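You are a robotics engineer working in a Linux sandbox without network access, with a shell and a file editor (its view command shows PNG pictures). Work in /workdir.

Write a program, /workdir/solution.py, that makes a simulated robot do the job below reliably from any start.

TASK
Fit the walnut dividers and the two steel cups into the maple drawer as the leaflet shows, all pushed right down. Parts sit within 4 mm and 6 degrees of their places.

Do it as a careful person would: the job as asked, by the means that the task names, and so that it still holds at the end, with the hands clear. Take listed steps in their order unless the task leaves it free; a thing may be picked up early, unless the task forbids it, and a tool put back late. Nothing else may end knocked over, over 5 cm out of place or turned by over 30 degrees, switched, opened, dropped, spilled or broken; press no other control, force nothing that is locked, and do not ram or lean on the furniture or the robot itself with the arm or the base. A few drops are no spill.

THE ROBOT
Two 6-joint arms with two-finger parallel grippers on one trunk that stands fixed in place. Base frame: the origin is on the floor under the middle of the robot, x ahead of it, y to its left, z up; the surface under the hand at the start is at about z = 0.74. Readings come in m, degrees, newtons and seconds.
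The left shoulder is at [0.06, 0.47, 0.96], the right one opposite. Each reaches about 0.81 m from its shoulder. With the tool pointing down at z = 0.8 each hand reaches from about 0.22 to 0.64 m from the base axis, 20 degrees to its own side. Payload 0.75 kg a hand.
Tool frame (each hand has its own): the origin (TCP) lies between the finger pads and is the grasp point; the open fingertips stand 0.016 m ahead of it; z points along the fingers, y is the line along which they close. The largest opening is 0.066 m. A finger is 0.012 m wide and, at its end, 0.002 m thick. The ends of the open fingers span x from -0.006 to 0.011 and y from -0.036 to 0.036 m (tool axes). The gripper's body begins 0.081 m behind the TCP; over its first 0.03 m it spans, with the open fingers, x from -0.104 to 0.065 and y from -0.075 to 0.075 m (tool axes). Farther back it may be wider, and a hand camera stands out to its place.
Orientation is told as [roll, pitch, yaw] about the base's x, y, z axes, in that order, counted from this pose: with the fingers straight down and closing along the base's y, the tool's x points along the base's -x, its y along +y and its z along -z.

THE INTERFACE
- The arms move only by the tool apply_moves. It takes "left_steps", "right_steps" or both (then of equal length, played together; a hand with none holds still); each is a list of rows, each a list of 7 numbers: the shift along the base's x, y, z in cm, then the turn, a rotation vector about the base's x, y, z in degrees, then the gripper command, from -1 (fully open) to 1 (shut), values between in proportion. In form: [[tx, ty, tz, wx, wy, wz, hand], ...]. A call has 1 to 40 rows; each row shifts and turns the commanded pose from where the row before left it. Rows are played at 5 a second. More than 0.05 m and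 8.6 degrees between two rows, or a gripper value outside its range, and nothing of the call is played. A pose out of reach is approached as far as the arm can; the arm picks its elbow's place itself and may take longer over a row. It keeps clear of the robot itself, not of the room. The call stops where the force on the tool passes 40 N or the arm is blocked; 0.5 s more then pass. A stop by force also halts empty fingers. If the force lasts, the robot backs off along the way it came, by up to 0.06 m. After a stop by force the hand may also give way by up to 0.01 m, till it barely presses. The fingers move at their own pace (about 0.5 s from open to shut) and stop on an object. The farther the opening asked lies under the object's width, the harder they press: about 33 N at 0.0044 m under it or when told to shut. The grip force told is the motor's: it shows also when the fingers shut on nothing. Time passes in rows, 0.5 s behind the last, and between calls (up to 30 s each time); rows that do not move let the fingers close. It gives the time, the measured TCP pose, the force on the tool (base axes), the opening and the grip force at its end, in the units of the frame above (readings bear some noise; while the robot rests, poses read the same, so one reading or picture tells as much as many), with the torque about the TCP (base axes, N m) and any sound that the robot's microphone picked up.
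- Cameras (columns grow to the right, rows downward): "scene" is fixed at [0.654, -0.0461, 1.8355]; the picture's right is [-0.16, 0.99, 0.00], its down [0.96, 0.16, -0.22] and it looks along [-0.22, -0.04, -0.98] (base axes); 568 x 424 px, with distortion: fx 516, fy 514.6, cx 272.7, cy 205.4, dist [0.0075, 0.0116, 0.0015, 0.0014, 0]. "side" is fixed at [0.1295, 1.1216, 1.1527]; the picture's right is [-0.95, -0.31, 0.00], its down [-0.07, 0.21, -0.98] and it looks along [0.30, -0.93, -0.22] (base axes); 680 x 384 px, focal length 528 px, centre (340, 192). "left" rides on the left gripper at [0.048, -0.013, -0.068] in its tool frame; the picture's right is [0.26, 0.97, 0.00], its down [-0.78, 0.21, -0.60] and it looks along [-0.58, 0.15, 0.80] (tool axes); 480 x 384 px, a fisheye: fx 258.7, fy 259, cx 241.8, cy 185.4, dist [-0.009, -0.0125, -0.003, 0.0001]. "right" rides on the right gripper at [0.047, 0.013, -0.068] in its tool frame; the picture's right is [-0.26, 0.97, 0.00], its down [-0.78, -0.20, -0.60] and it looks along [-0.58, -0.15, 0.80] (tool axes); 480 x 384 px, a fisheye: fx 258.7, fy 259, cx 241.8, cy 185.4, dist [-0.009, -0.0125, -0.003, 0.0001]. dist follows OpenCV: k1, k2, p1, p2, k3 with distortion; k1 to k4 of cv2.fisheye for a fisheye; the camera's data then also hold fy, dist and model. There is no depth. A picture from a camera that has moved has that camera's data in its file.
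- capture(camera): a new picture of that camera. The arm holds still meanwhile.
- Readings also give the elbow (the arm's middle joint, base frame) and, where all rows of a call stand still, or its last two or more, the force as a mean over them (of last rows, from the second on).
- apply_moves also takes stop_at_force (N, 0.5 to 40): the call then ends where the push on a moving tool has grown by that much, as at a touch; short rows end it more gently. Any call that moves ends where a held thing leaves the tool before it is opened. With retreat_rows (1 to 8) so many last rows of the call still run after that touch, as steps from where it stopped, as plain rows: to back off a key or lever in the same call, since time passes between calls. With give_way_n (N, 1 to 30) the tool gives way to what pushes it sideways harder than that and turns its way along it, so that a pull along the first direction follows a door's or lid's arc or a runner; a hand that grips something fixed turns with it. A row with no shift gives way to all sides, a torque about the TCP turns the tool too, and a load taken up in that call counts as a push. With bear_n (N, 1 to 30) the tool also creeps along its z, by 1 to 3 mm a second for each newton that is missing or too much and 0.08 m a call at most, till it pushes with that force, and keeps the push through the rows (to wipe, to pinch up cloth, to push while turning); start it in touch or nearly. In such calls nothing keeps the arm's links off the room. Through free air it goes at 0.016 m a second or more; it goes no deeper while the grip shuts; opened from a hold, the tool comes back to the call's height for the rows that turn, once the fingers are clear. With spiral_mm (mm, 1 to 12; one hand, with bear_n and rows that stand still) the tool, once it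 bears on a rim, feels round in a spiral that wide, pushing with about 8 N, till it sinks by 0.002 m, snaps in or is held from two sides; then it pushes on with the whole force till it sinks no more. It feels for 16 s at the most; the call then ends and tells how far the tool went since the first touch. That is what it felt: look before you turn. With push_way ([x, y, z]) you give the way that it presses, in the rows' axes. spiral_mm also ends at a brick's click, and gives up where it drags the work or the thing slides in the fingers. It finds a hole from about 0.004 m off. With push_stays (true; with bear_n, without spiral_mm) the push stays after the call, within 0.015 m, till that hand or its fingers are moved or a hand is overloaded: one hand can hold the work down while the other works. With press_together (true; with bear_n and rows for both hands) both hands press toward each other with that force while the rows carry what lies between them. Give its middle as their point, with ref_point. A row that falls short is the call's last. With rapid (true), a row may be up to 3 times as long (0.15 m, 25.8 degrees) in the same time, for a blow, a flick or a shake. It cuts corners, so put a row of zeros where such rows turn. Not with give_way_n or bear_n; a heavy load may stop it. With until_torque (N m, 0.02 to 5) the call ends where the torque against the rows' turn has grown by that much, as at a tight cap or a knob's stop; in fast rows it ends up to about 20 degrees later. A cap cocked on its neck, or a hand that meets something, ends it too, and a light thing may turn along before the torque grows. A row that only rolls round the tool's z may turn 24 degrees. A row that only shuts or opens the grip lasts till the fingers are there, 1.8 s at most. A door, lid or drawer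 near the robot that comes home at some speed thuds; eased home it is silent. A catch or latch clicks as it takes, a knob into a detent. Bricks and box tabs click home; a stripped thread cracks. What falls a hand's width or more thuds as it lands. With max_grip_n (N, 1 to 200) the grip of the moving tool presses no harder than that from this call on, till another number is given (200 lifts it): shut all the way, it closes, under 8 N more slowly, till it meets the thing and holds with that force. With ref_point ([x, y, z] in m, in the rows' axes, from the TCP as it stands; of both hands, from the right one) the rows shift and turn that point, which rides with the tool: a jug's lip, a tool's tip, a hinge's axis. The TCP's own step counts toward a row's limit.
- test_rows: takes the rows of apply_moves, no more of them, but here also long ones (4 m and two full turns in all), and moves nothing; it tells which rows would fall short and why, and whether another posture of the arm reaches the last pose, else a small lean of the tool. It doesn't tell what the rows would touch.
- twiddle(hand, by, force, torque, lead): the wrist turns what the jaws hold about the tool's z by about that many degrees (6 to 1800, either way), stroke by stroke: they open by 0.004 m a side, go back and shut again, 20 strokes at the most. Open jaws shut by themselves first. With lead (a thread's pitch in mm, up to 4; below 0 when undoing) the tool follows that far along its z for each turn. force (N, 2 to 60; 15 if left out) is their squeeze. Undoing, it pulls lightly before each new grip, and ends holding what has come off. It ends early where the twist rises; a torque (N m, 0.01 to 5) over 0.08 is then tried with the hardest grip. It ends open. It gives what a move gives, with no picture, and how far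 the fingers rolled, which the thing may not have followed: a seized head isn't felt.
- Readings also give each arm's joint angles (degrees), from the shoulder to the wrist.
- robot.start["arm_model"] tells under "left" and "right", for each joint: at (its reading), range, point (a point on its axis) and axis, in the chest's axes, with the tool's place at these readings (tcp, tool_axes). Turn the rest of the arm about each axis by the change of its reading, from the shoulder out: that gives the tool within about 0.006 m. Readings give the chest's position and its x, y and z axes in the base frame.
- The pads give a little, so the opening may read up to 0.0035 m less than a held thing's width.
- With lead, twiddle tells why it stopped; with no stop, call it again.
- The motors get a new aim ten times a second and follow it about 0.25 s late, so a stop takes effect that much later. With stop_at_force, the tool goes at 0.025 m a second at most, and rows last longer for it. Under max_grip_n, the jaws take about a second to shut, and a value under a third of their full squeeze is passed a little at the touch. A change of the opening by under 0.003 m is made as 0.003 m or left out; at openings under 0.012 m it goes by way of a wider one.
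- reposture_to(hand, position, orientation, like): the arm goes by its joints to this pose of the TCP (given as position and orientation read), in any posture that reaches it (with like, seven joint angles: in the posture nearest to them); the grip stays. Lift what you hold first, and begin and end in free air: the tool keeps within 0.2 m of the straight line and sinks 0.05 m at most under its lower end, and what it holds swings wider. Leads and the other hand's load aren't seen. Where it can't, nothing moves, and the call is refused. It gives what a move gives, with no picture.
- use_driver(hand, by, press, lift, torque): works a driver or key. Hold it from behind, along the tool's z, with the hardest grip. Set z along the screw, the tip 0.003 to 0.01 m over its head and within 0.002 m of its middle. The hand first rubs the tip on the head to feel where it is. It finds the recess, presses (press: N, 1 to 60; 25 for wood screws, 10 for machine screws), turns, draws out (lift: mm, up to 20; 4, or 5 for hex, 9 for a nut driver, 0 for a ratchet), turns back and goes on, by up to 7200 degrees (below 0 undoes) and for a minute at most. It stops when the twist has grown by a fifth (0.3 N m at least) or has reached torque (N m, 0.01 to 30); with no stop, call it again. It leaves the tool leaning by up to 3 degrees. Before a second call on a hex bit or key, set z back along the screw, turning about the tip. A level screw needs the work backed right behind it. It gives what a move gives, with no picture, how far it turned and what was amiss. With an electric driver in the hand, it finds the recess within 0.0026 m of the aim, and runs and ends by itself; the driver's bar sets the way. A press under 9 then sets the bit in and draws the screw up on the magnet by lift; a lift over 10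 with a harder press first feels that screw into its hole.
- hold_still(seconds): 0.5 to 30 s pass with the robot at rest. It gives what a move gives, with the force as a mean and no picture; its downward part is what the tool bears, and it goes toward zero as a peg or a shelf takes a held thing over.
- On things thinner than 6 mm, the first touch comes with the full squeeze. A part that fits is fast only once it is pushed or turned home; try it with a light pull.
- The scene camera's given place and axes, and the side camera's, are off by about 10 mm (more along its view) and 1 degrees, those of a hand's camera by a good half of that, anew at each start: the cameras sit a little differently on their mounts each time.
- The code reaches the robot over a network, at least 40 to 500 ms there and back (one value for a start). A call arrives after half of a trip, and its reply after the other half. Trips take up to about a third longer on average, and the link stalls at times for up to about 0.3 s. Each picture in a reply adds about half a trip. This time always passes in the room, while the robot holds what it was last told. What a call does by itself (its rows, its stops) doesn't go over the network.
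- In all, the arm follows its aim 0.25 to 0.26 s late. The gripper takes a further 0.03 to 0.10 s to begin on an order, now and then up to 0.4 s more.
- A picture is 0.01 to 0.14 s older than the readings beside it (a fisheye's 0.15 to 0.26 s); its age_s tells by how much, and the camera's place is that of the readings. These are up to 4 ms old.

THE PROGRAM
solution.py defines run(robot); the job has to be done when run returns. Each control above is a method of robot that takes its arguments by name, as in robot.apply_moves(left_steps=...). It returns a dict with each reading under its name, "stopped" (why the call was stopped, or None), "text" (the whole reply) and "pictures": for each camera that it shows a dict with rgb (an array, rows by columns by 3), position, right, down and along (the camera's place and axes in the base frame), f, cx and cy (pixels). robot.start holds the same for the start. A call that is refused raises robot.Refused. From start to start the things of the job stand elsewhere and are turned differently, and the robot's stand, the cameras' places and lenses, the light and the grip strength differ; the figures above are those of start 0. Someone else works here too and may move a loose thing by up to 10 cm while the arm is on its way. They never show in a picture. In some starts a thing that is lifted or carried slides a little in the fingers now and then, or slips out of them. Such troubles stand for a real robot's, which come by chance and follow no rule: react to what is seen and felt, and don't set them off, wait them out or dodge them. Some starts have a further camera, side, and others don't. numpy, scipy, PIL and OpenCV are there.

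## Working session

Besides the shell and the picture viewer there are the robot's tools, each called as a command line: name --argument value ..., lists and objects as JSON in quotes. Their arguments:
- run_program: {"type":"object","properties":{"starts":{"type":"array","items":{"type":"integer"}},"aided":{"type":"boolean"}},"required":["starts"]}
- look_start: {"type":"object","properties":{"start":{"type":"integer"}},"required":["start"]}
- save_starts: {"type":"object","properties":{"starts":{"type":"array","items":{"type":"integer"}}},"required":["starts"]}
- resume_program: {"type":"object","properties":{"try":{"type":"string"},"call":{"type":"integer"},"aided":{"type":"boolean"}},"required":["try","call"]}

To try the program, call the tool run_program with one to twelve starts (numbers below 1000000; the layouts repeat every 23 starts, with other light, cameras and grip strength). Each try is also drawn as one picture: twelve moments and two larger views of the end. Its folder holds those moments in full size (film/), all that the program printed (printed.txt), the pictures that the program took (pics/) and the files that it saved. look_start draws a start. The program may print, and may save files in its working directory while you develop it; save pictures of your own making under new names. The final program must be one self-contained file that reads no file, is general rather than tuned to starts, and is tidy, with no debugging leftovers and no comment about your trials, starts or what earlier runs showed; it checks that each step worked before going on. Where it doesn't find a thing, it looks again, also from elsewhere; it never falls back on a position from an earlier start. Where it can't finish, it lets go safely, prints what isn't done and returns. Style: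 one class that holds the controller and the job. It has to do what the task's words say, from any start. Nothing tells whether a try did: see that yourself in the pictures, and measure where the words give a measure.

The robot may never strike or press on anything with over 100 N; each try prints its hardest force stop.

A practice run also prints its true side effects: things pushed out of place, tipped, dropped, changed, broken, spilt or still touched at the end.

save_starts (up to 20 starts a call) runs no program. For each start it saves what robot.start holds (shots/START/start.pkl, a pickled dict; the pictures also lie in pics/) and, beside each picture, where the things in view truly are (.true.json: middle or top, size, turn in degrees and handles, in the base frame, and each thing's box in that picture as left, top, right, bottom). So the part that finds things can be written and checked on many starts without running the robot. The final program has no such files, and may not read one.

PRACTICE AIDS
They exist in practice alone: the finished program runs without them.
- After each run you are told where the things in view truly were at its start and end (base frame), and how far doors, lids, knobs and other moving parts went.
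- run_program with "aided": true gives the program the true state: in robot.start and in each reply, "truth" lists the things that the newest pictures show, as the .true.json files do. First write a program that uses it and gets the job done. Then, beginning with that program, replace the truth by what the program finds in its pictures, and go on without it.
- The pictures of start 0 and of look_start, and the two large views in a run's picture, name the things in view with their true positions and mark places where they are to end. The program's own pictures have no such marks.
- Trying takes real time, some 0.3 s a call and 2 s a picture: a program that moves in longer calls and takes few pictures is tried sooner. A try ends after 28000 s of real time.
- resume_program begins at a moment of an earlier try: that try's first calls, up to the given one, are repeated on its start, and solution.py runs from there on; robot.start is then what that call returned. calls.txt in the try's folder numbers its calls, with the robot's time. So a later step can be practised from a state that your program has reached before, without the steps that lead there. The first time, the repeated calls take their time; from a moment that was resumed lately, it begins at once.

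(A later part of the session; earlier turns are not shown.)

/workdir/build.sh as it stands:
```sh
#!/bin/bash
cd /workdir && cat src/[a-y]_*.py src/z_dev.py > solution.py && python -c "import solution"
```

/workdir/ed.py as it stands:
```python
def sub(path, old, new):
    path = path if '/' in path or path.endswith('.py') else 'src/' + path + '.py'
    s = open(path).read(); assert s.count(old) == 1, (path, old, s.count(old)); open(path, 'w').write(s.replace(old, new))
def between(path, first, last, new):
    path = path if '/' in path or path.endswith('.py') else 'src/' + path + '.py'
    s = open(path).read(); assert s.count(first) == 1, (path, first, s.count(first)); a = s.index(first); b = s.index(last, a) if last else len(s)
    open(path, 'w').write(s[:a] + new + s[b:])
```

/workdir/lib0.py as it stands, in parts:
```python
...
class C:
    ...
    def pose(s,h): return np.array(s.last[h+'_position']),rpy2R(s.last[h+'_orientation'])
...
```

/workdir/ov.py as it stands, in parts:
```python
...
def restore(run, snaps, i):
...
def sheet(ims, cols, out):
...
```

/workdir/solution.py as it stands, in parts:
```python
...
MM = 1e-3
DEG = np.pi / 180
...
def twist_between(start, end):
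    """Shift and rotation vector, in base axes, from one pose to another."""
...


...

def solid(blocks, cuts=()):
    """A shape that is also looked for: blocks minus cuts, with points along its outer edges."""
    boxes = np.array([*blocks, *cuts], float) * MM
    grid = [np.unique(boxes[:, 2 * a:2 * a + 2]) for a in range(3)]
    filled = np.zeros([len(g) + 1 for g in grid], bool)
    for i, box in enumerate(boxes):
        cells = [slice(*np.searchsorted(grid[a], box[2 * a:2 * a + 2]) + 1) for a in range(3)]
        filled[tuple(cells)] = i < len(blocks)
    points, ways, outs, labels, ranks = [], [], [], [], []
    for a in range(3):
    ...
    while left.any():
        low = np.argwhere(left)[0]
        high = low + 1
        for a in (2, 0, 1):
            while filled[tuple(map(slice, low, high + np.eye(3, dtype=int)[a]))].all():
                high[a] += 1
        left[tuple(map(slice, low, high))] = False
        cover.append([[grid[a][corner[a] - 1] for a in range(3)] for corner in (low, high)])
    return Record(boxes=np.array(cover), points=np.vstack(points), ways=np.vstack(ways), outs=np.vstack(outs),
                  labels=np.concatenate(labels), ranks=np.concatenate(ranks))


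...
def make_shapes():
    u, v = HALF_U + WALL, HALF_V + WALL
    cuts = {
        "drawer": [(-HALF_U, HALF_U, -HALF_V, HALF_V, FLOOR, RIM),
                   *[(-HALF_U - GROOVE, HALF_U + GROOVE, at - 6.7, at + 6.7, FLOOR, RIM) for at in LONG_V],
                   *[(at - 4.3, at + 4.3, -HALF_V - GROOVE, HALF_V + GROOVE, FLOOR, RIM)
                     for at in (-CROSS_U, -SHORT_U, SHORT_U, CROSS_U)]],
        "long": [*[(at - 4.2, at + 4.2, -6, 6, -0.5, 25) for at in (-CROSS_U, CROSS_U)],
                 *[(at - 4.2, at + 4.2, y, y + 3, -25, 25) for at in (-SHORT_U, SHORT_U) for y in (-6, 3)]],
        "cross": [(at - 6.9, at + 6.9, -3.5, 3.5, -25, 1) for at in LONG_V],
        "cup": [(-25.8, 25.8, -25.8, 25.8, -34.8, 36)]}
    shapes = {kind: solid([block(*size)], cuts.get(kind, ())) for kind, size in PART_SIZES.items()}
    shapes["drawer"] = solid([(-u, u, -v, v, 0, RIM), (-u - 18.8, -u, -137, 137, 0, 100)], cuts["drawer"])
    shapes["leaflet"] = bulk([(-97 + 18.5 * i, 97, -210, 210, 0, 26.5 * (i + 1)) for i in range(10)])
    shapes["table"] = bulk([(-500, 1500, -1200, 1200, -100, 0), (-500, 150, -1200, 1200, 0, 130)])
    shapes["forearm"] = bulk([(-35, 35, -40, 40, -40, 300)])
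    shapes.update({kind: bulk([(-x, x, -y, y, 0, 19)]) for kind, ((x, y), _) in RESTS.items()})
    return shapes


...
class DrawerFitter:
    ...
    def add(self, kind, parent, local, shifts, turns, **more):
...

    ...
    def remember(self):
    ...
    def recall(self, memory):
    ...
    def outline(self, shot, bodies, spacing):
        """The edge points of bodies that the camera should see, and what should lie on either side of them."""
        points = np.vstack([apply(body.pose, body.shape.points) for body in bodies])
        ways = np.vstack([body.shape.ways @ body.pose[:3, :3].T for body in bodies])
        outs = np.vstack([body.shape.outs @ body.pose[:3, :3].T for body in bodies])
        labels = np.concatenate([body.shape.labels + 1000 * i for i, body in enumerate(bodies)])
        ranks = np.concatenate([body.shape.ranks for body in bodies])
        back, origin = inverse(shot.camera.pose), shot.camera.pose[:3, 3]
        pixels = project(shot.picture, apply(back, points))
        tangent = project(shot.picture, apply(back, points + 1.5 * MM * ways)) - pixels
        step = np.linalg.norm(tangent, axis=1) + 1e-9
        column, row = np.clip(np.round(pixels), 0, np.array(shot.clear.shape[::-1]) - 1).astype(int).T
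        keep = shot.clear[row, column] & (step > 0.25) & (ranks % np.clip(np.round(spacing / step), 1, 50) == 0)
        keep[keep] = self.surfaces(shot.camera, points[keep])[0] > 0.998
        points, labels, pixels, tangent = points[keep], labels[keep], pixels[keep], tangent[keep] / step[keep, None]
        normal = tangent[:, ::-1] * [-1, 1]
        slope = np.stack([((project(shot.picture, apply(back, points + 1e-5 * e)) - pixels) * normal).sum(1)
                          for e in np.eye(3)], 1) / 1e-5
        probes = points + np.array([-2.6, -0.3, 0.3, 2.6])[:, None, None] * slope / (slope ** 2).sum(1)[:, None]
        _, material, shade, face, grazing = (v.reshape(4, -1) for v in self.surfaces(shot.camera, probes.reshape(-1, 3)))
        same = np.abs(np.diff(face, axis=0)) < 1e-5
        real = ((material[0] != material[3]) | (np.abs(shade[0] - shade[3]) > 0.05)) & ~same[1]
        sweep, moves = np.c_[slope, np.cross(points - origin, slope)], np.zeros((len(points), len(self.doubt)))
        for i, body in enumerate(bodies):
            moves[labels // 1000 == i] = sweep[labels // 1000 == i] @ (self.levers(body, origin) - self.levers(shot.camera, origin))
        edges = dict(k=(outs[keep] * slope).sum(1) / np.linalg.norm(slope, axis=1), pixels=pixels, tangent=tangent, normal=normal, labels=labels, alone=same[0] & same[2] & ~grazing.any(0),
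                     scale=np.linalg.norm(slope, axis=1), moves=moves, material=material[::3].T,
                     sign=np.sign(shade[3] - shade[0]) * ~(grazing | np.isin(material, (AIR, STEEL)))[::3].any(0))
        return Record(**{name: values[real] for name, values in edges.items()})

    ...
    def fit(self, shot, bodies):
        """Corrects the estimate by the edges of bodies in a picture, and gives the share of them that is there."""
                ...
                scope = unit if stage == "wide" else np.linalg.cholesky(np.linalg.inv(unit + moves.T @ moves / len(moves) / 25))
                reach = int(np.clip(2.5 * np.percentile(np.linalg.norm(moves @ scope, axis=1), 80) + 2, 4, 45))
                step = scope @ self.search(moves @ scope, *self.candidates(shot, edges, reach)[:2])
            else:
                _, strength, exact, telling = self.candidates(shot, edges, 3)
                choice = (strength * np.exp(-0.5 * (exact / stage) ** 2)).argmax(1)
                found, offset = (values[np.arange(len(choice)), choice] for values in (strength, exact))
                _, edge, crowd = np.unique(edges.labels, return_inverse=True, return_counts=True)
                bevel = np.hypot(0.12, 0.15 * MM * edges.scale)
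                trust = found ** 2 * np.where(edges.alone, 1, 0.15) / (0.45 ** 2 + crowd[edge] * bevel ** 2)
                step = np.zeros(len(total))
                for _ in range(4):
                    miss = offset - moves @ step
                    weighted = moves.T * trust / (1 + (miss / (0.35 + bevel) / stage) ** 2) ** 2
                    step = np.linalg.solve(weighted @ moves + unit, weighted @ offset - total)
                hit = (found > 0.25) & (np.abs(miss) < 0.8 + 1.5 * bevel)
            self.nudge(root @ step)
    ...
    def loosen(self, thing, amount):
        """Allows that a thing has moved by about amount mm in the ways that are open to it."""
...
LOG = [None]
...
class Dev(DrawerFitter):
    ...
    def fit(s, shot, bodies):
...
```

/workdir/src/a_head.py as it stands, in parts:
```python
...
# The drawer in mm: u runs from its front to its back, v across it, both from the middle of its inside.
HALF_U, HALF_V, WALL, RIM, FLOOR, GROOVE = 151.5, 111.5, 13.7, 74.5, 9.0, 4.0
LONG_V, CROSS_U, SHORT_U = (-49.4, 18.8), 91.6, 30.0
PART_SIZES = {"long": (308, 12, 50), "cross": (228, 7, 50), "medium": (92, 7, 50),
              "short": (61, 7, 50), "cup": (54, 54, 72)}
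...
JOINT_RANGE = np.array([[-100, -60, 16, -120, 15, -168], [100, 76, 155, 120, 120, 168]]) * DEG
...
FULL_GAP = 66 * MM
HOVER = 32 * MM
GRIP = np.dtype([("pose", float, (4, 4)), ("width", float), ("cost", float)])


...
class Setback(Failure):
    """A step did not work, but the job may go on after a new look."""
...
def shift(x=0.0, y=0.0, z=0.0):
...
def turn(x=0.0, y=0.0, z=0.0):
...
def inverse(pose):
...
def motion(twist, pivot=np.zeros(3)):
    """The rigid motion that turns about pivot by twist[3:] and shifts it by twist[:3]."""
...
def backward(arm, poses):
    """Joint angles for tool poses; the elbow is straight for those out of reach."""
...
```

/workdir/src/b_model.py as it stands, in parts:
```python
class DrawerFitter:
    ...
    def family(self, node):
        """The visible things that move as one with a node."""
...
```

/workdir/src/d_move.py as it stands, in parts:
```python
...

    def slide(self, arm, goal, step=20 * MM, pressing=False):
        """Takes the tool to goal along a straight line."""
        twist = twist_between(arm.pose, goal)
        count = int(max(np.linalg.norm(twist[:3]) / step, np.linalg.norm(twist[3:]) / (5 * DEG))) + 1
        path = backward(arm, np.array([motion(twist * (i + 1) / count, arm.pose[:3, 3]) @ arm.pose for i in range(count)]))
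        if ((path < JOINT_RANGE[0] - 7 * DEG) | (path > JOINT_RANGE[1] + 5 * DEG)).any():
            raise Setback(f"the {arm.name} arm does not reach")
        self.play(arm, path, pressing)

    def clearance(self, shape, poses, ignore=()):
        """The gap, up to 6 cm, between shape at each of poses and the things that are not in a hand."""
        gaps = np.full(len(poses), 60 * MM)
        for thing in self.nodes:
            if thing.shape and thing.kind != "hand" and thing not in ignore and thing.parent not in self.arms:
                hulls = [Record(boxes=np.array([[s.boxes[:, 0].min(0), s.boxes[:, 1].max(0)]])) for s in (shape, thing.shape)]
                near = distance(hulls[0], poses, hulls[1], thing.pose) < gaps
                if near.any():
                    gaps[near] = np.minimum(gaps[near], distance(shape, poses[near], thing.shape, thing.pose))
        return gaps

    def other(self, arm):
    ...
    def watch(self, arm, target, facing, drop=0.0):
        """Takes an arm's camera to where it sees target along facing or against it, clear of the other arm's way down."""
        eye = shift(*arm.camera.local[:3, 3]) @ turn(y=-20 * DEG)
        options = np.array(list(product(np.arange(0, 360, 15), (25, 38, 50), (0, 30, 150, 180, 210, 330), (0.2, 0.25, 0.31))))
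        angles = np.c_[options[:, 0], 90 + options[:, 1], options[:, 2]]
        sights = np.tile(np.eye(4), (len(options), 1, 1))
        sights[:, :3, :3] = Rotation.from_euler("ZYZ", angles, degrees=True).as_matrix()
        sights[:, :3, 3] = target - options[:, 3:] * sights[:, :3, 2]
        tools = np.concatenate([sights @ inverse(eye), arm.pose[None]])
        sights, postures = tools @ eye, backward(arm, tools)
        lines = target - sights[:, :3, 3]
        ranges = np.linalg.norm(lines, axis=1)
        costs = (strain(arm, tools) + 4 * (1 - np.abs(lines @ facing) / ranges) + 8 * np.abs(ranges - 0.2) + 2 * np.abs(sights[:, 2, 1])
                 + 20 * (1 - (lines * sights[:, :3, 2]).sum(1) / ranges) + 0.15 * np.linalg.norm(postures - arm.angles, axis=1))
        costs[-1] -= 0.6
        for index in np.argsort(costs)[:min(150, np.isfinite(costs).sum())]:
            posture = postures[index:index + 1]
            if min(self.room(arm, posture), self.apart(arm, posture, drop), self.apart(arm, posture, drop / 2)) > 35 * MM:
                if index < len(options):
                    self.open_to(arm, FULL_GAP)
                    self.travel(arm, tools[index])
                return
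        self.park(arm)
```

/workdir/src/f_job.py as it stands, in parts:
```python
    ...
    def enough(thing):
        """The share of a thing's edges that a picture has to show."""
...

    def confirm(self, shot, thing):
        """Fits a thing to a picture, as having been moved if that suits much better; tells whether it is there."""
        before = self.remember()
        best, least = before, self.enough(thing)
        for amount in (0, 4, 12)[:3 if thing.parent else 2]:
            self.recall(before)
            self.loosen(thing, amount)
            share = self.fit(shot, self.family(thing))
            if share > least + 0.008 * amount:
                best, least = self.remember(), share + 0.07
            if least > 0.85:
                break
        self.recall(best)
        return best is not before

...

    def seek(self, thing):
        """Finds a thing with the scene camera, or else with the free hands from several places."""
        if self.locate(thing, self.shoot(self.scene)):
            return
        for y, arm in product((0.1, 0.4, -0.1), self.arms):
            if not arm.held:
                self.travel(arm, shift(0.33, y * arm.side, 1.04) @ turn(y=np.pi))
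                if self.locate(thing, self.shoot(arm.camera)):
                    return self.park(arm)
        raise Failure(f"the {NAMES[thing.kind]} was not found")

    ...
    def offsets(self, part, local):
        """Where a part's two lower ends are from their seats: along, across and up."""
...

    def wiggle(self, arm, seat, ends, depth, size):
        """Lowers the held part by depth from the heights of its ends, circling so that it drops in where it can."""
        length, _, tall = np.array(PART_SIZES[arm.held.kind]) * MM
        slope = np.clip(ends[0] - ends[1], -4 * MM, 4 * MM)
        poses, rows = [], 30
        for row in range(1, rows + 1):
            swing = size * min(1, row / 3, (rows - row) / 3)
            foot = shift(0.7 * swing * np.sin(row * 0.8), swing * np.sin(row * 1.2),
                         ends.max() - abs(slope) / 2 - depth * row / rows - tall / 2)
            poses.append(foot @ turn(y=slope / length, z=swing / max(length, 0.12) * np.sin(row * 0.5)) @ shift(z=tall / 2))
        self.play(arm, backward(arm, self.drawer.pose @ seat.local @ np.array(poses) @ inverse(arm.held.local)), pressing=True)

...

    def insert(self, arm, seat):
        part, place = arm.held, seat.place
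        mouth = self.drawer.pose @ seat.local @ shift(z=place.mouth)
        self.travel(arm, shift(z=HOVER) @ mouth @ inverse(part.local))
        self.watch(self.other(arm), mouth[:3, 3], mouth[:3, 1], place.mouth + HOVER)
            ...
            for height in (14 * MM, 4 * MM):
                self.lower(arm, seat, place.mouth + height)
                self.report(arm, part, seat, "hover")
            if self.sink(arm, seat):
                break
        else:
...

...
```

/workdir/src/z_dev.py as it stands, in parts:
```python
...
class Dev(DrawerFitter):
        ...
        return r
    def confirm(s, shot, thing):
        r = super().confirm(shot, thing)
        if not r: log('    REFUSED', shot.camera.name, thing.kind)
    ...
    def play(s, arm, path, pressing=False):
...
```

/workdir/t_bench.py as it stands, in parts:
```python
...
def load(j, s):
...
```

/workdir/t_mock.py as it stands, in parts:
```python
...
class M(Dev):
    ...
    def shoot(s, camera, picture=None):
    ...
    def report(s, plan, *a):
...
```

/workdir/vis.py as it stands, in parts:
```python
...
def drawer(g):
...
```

```bash
cd /workdir; python - <<'E'
from ov import *
ims=[]
for f,(x,y) in (('runs/011_start23/pics/270_right.png',(70,230)),('runs/011_start23/pics/273_right.png',(330,130)),('runs/011_start23/pics/270_right.png',(310,170)),('runs/011_start23/pics/260_right.png',(100,284))):
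    im=np.array(Image.open(f).convert('RGB'))[::-1,::-1][y:y+100,x:x+110]
    ims.append(cv2.resize((255*(im/255.)**.7).astype('u1'),None,fx=4.5,fy=4.5,interpolation=cv2.INTER_CUBIC))
sheet(ims,4,'tmp/ov.png')
E
```

```text
(no output)
```

View /workdir/tmp/ov.png

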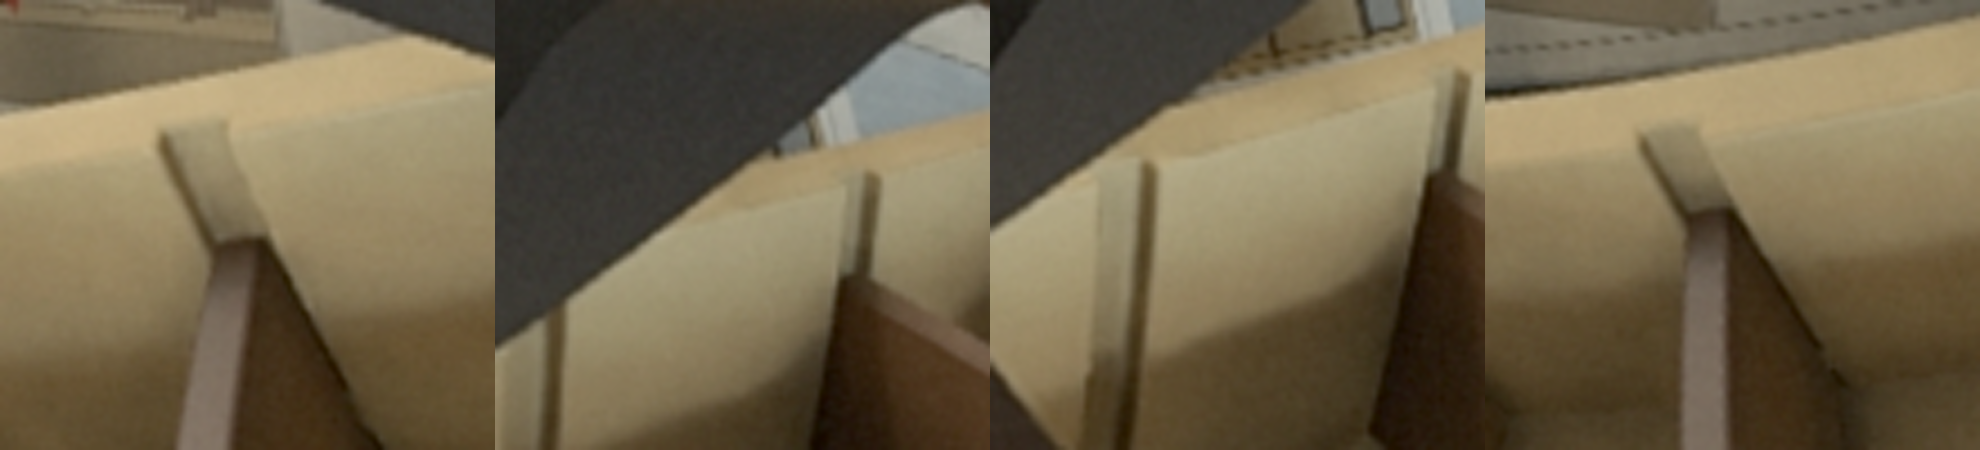

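```bash
cd /workdir; python - <<'E'
from ed import *
sub('a_head', 'def solid(blocks, cuts=()):\n    """A shape that is also looked for: blocks minus cuts, with points along its outer edges."""', 'def solid(blocks, cuts, radius):\n    """A shape that is also looked for: blocks minus cuts, with points along its outer edges, which are rounded by radius."""')
sub('a_head', "outs=np.vstack(outs),\n                  labels", "outs=np.vstack(outs), radius=radius,\n                  labels")
sub('a_head', "cuts.get(kind, ()))", "cuts.get(kind, ()), 0.8 * MM)")
sub('a_head', 'cuts["drawer"])', 'cuts["drawer"], 0.25 * MM)')
sub('c_eyes', """        ways = np.vstack([body.shape.ways @ body.pose[:3, :3].T for body in bodies])
        outs = np.vstack([body.shape.outs @ body.pose[:3, :3].T for body in bodies])
""", """        ways, outs = np.hstack([np.array([body.shape.ways, body.shape.outs]) @ body.pose[:3, :3].T for body in bodies])
""")
sub('c_eyes', """        edges = dict(k=(outs[keep] * slope).sum(1) / np.linalg.norm(slope, axis=1), pixels=pixels, tangent=tangent, normal=normal, labels=labels, alone=same[0] & same[2] & ~grazing.any(0),
                     scale=np.linalg.norm(slope, axis=1), moves=moves, material=material[::3].T,
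""", """        scale, radius = np.linalg.norm(slope, axis=1), np.array([body.shape.radius for body in bodies])[labels // 1000]
        inset = radius * scale * np.interp((outs[keep] * slope).sum(1) / scale, (-2, -1, -0.6, 0.6, 1, 2), (-1, 0, -0.15, 0.15, 0, 1))
        edges = dict(pixels=pixels - inset[:, None] * normal, tangent=tangent, normal=normal, labels=labels, moves=moves,
                     alone=same[0] & same[2] & ~grazing.any(0), scale=scale, material=material[::3].T,
""")
sub('c_eyes', "bevel = np.hypot(0.12, 0.15 * MM * edges.scale)", "bevel = np.hypot(0.12, 0.2 * MM * edges.scale)")
E
./build.sh; cat > t_own.py <<'E'
"""Holder-view bias: shift along the camera's view when loosened."""
from ov import *
import solution; solution.VERBOSE = False; solution.LOG[0] = open('/dev/null', 'w')
for run in sorted(glob.glob('runs/' + sys.argv[1] + '_start*')):
    snaps = pickle.load(open(run + '/snaps.pkl', 'rb'))[0]; seen = set(); out = {}
    for i, s in enumerate(snaps):
        d = pickle.loads(s); b = d['nodes'][d['bodies'][0]]; key = (d['pic'], d['bodies'][0])
        if key in seen or b['parent'] is None or d['nodes'][d['cam']]['parent'] != b['parent']: continue
        seen.add(key)
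        if len(out.get(b['kind'], [])) > 7: continue
        j, shot, bodies, f = restore(run, snaps, i); p = bodies[0]; p0 = p.local.copy(); m = j.remember()
        s0 = j.fit(shot, bodies); j.recall(m); j.loosen(p, 4); s1 = j.fit(shot, bodies)
        t = twist_between(p0, p.local); out.setdefault(p.kind, []).append([s0 * 100, s1 * 100, t[0] / MM, t[2] / MM, t[4] / DEG])
    print(run[-2:], *['%s %s' % (k, np.median(v, 0)) for k, v in out.items()])
E
export OMP_NUM_THREADS=1 OPENBLAS_NUM_THREADS=1; python t_own.py 011 | sed 's/  */ /g'
```

```text
23 long [86.7 88. 0.1 -0.3 -0.1] cross [91.9 92.2 -1. 0.8 0.8] medium [48.2 72.8 -0.8 1.2 0.3]
25 long [92.4 92.2 -0.2 -0.5 0.1] cross [81.1 78.6 -0.6 1.1 0.7] medium [87.6 88.6 0.3 -0.1 0.4] short [84.6 88. -0.1 0.4 0.4] cup [82. 84.5 -0. -0.4 -0.1]
29 long [94.4 94.9 0.2 -0.3 0.1] cross [69.3 74.4 0.6 0. -0.7]
34 long [91.1 90.4 -0. 0.1 0. ] cross [73.3 75.5 0.5 -0.2 -0.1] medium [91. 91.2 0.2 0.3 -0.1] short [72.1 71.7 0.2 0.1 -0.2] cup [85.2 87. -0.5 -0.3 -0.6]
```

```bash
cd /workdir; python - <<'E'
from ed import *
between('f_job', '    def confirm(self, shot, thing):', '    def seek(', '''    def confirm(self, shot, thing, amounts=(0, 4, 12)):
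        """Fits a thing to a picture, as having been moved by one of amounts if that suits better; tells whether it is there."""
        before = self.remember()
        best, least = before, self.enough(thing)
        for amount in amounts[:None if thing.parent else 2]:
            self.recall(before)
            self.loosen(thing, amount)
            share = self.fit(shot, self.family(thing))
            if share > least + 0.008 * amount:
                best, least = self.remember(), share + 0.07
            if least > 0.85:
                break
        self.recall(best)
        return best is not before

    def look(self, arm, part, slip=1.0):
        """Fits the drawer and a part that is going into it to the pictures of both hands; tells whether the part was seen."""
        self.loosen(self.drawer, 0.2)
        self.loosen(part, slip)
        side, own = (self.shoot(each.camera) for each in (self.other(arm), arm))
        if not any([self.confirm(shot, self.drawer) for shot in (side, own)]):
            raise Setback("the drawer is not where it was")
        seen = self.confirm(side, part, (0, 4, 12, 20))
        return self.confirm(own, part, (0,) if seen else (0, 4, 12)) or seen

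''')
between('f_job', '    def wiggle(self', '    def insert(', '''    def wiggle(self, arm, seat, ends, goal, size):
        """Lowers the held part from the heights of its ends to goal, circling so that it drops in where it can."""
        length, _, tall = np.array(PART_SIZES[arm.held.kind]) * MM
        slope = np.clip(ends[0] - ends[1], -4 * MM, 4 * MM)
        poses, rows = [], 36
        for row, height in enumerate(np.linspace(ends.max() - abs(slope) / 2, goal, rows), 1):
            swing = size * min(1, row / 3, (rows - row) / 3)
            foot = shift(0.8 * swing * np.sin(row * 0.8), swing * np.sin(row * 1.2), height - tall / 2)
            poses.append(foot @ turn(y=slope / length * (1 - row / rows), z=swing / max(length, 0.12) * np.sin(row * 0.5)) @ shift(z=tall / 2))
        self.follow(arm, self.drawer.pose @ seat.local @ np.array(poses) @ inverse(arm.held.local), pressing=True)

    def lower(self, arm, seat, height, pressing=False):
        """Takes the held part straight to a height over its seat."""
        self.slide(arm, self.drawer.pose @ seat.local @ shift(z=height) @ inverse(arm.held.local), (5 if pressing else 10) * MM, pressing)

    def sink(self, arm, seat):
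        """Works the held part down past each edge on which it may catch; tells whether it got all the way."""
        part, stalls = arm.held, 0
        bottom = max(seat.lift - MM, 0) or -4 * MM
        for _ in range(16):
            ends = self.offsets(part, seat.local)[:, 2]
            top = ends.max()
            if ends.mean() < seat.lift + 1.5 * MM and top < seat.lift + 4 * MM:
                return True
            if stalls > 3:
                break
            gate = max(gate for gate in (*seat.place.gates, -1) if gate < top + FLARE + 2 * MM)
            if stalls or top < gate + 9 * MM:
                goal = max(np.clip(gate - FLARE - 5 * MM, top - 15 * MM, top - 8 * MM), bottom)
                self.wiggle(arm, seat, ends + MM, goal, (1.3 + 0.4 * stalls) * MM)
                words = f"wiggle{stalls}"
            else:
                goal = max(ends.mean() - 22 * MM, gate + 3 * MM, bottom)
                self.lower(arm, seat, goal, pressing=True)
                words = "down"
            self.look(arm, part)
            self.report(arm, part, seat, words)
            stalls = stalls + 1 if self.offsets(part, seat.local)[:, 2].max() > goal + max(0.33 * (top - goal), 4 * MM) else 0
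        return False

''')
sub('f_job', """                self.lower(arm, seat, place.mouth + height)
""", """                self.lower(arm, seat, place.mouth + height)
                self.look(arm, part)
""")
sub('a_head', "HALF_U, HALF_V, WALL, RIM, FLOOR, GROOVE = 151.5, 111.5, 13.7, 74.5, 9.0, 4.0\n", "HALF_U, HALF_V, WALL, RIM, FLOOR, GROOVE = 151.5, 111.5, 13.7, 74.5, 9.0, 4.0\n")
sub('a_head', "HOVER = 32 * MM\n", "HOVER = 32 * MM\nFLARE = 6 * MM  # How far down the mouths of grooves and notches are wider than the rest.\n")
between('d_move', '    def slide(self', '    def clearance(', '''    def follow(self, arm, poses, pressing=False):
        path = backward(arm, poses)
        reached = np.clip(path, JOINT_RANGE[0] - 7 * DEG, JOINT_RANGE[1] + 5 * DEG)
        if (reached != path).any() and poses[-1, 2, 3] < arm.pose[2, 3] + 20 * MM:
            raise Setback(f"the {arm.name} arm does not reach")
        self.play(arm, reached, pressing)

    def slide(self, arm, goal, step=20 * MM, pressing=False):
        """Takes the tool to goal along a straight line."""
        twist = twist_between(arm.pose, goal)
        count = int(max(np.linalg.norm(twist[:3]) / step, np.linalg.norm(twist[3:]) / (5 * DEG))) + 1
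        self.follow(arm, np.array([motion(twist * (i + 1) / count, arm.pose[:3, 3]) @ arm.pose for i in range(count)]), pressing)

''')
sub('d_move', "    def follow(self, arm, poses, pressing=False):\n", '    def follow(self, arm, poses, pressing=False):\n        """Takes the tool through poses; only on the way up may it leave them where its joints end."""\n')
sub('d_move', "eye = shift(*arm.camera.local[:3, 3]) @ turn(y=-20 * DEG)", "eye = shift(*arm.camera.local[:3, 3]) @ turn(x=arm.camera.local[1, 3] / 0.1, y=-14 * DEG)")
sub('z_dev', """    def confirm(s, shot, thing):
        r = super().confirm(shot, thing)""", """    def confirm(s, shot, thing, *a):
        r = super().confirm(shot, thing, *a)""")
E
./build.sh; export OMP_NUM_THREADS=1 OPENBLAS_NUM_THREADS=1; (python t_mock.py 0 1 2 3 4 5 6 7 8 9 10 11 > tmp/m1.txt &  python t_mock.py 12 13 14 15 16 17 18 19 20 21 22 > tmp/m2.txt; wait); cat tmp/m1.txt tmp/m2.txt
```

```text
0 sim 818 pics 216 cpu 53 |lo:r r0.0/0(25,25)|lo:r r0.1/0(31,20)|cr:r r0.0/0(25,25)|cr:r r1.6/0(25,25)|me:l >r3.2/0 r0.0/0(25,28)|me:l >r3.8/0 r0.5/0(25,25)|sh:l l2.7/5(25,25)|sh:l >r6.3/18 r3.0/18(25,25)|cuw:l l1.0/5(25,28)|cu:l >r3.5/5 r0.7/5(31,39)
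1 sim 682 pics 206 cpu 30 |lo:r r0.5/0(25,25)|lo:r r1.6/0(31,20)|cr:r r0.2/0(25,25)|cr:r >l3.4/0 l0.1/0(25,25)|me:l l0.1/0(25,25)|me:l l0.6/0(25,25)|sh:l l0.1/0(25,25)|sh:l l0.0/0(25,25)|cuw:l l0.7/5(33,17)|cuw:l l1.0/5(25,28)
2 sim 823 pics 214 cpu 42 |lo:r r0.0/0(25,25)|lo:r r0.7/0(31,20)|cr:r r0.1/0(25,25)|cr:r r2.1/0(20,30)|me:l >r3.6/0 r0.4/0(25,28)|me:l >r6.1/5 r2.5/5(25,25)|sh:l l2.0/0(25,25)|sh:l >r5.8/18 r2.8/18(25,25)|cuw:l l0.4/0(20,69)|cuw:l >r8.3/18 r2.5/18(20,25)
3 sim 711 pics 204 cpu 45 |lo:r r0.1/0(25,25)|lo:r r1.8/0(31,20)|cr:r r0.2/0(25,25)|cr:r >l3.0/0 l0.0/0(25,25)|me:l >r6.1/5 r2.4/5(25,29)|me:l l4.1/18(25,25)|sh:l l0.7/0(25,29)|sh:l l4.9/24(25,25)|cuw:l l1.0/5(25,29)|cu:l l3.3/18(20,29)
4 sim 728 pics 206 cpu 29 |lo:r r0.4/0(25,25)|lo:r r1.6/0(31,20)|cr:r r0.4/0(25,25)|cr:r >l2.7/0 l0.0/0(25,25)|me:l l0.7/0(25,25)|me:l l2.7/5(25,25)|sh:l l0.2/0(25,25)|sh:l l1.0/0(25,25)|cuw:l l0.7/5(31,25)|cuw:l l1.4/5(20,50)
5 sim 698 pics 206 cpu 34 |lo:r r0.1/0(25,37)|lo:r r0.3/0(25,25)|cr:r r0.0/0(25,25)|cr:r >l2.7/0 l0.0/0(25,25)|me:l l0.0/0(25,25)|me:l l0.6/0(25,25)|sh:l l0.1/0(25,25)|sh:l l0.1/0(25,25)|cuw:l l0.7/5(20,40)|cuw:l l1.0/5(20,46)
6 sim 697 pics 206 cpu 27 |lo:r r0.5/0(25,25)|lo:r r2.0/0(31,20)|cr:r r0.2/0(25,25)|cr:r >l3.4/0 l0.0/0(25,25)|me:l l0.0/0(25,25)|me:l l0.0/0(25,25)|sh:l l0.0/0(25,25)|sh:l l1.4/0(25,25)|cuw:l l0.7/5(25,36)|cuw:l l2.4/5(25,28)
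7 sim 746 pics 210 cpu 36 |lo:r r0.0/0(25,28)|lo:r r0.2/0(31,22)|cr:r r0.0/0(25,25)|cr:r >l2.7/0 l0.0/0(25,25)|me:l l0.7/0(25,25)|me:l >r3.4/0 r0.2/0(25,25)|sh:l l0.2/0(25,25)|sh:l l1.2/0(25,25)|cuw:l l0.7/5(20,40)|cuw:l l1.4/0(20,25)
8 sim 755 pics 208 cpu 41 |lo:r r0.0/0(25,25)|lo:r r0.4/0(31,20)|cr:r r0.0/0(25,25)|cr:r >l2.7/0 l0.0/0(25,25)|me:l l1.9/0(25,25)|me:l >r3.8/0 r0.6/0(25,25)|sh:l l0.4/0(25,25)|sh:l l3.6/10(25,25)|cuw:l l0.7/5(20,37)|cu:l l3.3/18(20,25)
9 sim 751 pics 206 cpu 40 |lo:r r0.2/0(25,26)|lo:r r0.3/0(31,20)|cr:r r0.0/0(25,26)|cr:r >l2.7/0 l0.0/0(25,26)|me:l l2.8/5(25,26)|me:l >r3.5/0 r0.3/0(25,26)|sh:l l0.5/0(25,26)|sh:l l5.3/24(25,26)|cuw:l l0.7/5(31,26)|cu:l l2.9/18(25,26)
no hand can bring the medium divider to its place; looking again
10 sim 363 pics 108 cpu 12 |lo:r r0.0/0(25,26)|lo:r r0.0/0(31,21)|cr:r r0.0/0(25,26)|cr:r r2.1/5(25,26)|me:l >r3.6/0 r0.3/0(25,26) FAIL RuntimeError("Setback('no hand can bring the medium divider to its place')") fit_all>recover
11 sim 733 pics 208 cpu 26 |lo:r r1.8/0(25,26)|lo:r >l3.9/0 l0.0/0(25,26)|cr:r r0.0/0(20,26)|cr:r >l3.4/0 l0.0/0(25,26)|me:l l0.1/0(25,26)|me:l l0.1/0(31,21)|sh:l l0.1/0(25,26)|sh:l l2.9/5(25,26)|cuw:l l0.9/5(31,33)|cuw:l l4.1/18(20,26)
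12 sim 768 pics 210 cpu 30 |lo:r r1.6/0(20,33)|lo:r >l3.9/0 l0.0/0(25,26)|cr:r r0.9/0(25,26)|cr:r >l3.4/0 l0.2/0(25,26)|me:l l0.3/0(25,33)|me:l l2.0/0(25,26)|sh:l l0.0/0(25,26)|sh:l l0.4/0(25,26)|cuw:l l0.7/5(31,33)|cuw:l l1.0/5(20,26)
13 sim 805 pics 208 cpu 44 |lo:r r1.8/0(25,25)|lo:r >l8.3/0 l1.1/0(20,25)|cr:r r0.9/0(25,27)|cr:r >l4.8/0 l0.4/0(25,31)|me:l l4.4/18(25,31)|me:l >r9.6/24 r5.2/24(25,27)|sh:l l0.9/0(25,25)|sh:l l5.0/24(25,25)|cuw:l l1.0/5(31,27)|cu:l l3.2/14(20,25)
14 sim 744 pics 210 cpu 33 |lo:r r0.1/0(25,25)|lo:r r0.3/0(25,25)|cr:r r0.0/0(25,25)|cr:r >l2.7/0 l0.0/0(25,25)|me:l l0.9/0(25,25)|me:l >r3.4/0 r0.1/0(25,25)|sh:l l0.3/0(25,25)|sh:l l2.2/5(25,25)|cuw:l l0.8/5(31,25)|cuw:l l2.1/5(20,25)
15 sim 737 pics 210 cpu 30 |lo:r r0.3/0(25,25)|lo:r r0.9/0(31,20)|cr:r r0.0/0(25,25)|cr:r >l3.2/0 l0.3/0(25,25)|me:l l1.6/0(25,25)|me:l >r6.4/5 r2.8/5(25,25)|sh:l l0.2/0(25,25)|sh:l l1.6/0(25,25)|cuw:l l0.7/5(31,25)|cuw:l l1.7/5(20,25)
16 sim 707 pics 206 cpu 31 |lo:r r0.2/0(25,25)|lo:r r0.8/0(31,20)|cr:r r0.1/0(25,25)|cr:r >l3.7/0 l0.5/0(25,25)|me:l l0.6/0(25,25)|me:l l3.0/5(25,25)|sh:l l0.2/0(25,25)|sh:l l1.3/0(25,25)|cuw:l l0.7/5(20,37)|cuw:l l1.4/5(20,25)
17 sim 896 pics 218 cpu 67 |lo:r r0.0/0(25,25)|lo:r r0.0/0(31,20)|cr:r r0.0/0(25,25)|cr:r r0.5/0(25,25)|me:l >r3.2/0 r0.0/0(25,27)|me:l >r3.2/0 r0.0/0(25,25)|sh:l >r5.4/18 r2.6/18(25,25)|sh:l >r6.2/24 r2.9/24(25,25)|cuw:l l0.9/5(20,27)|cu:l >r4.3/5 r0.7/5(20,41)
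18 sim 713 pics 206 cpu 42 |lo:r r0.0/0(25,37)|lo:r r0.0/0(25,28)|cr:r r0.0/0(25,25)|cr:r r1.3/0(25,25)|me:l l1.8/0(25,25)|me:l >r3.2/0 r0.0/0(25,25)|sh:l l0.4/0(25,25)|sh:l l3.5/10(25,25)|cuw:l l0.7/5(25,30)|cuw:l l2.4/5(20,30)
19 sim 839 pics 216 cpu 44 |lo:r r0.0/0(25,25)|lo:r r0.2/0(31,20)|cr:r r0.0/0(25,25)|cr:r r0.9/0(25,25)|me:l >r3.2/0 r0.0/0(25,27)|me:l >r3.6/0 r0.3/0(25,25)|sh:l l2.4/5(25,25)|sh:l >r5.8/18 r2.8/18(25,25)|cuw:l l1.0/5(20,27)|cu:l >r3.5/5 r0.7/5(31,25)
20 sim 752 pics 210 cpu 37 |lo:r r0.1/0(25,30)|lo:r r0.2/0(25,25)|cr:r r0.0/0(25,25)|cr:r >l2.7/0 l0.0/0(25,25)|me:l l0.7/0(25,25)|me:l >r3.3/0 r0.1/0(25,25)|sh:l l0.2/0(25,25)|sh:l l1.7/0(25,25)|cuw:l l0.7/5(31,25)|cuw:l l1.8/5(20,25)
21 sim 710 pics 210 cpu 57 |lo:r r0.1/0(25,27)|lo:r r0.1/0(31,21)|cr:r r0.0/0(25,25)|cr:r r1.1/0(20,27)|me:l l0.0/0(25,25)|me:l l1.0/0(25,25)|sh:l l0.6/0(25,25)|sh:l >r5.7/14 r2.7/14(25,25)|cuw:l l1.0/5(25,25)|cu:l >r4.3/5 r0.7/5(31,25)
Stopped because a notched cross divider could not be fitted. Not fitted: notched cross divider, medium divider, medium divider, short divider, short divider, steel cup, steel cup.
22 sim 569 pics 110 cpu 10 |lo:r r0.3/0(25,28)|lo:r r1.4/0(25,25)|cr:r r0.0/0(25,25)|cr:r >l23.4/None >r23.5/None >l23.4/None >r23.5/None >l23.4/None >r23.5/None >l23.4/None >r23.5/None >l23.4/None >r23.5/None >l23.4/None
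```

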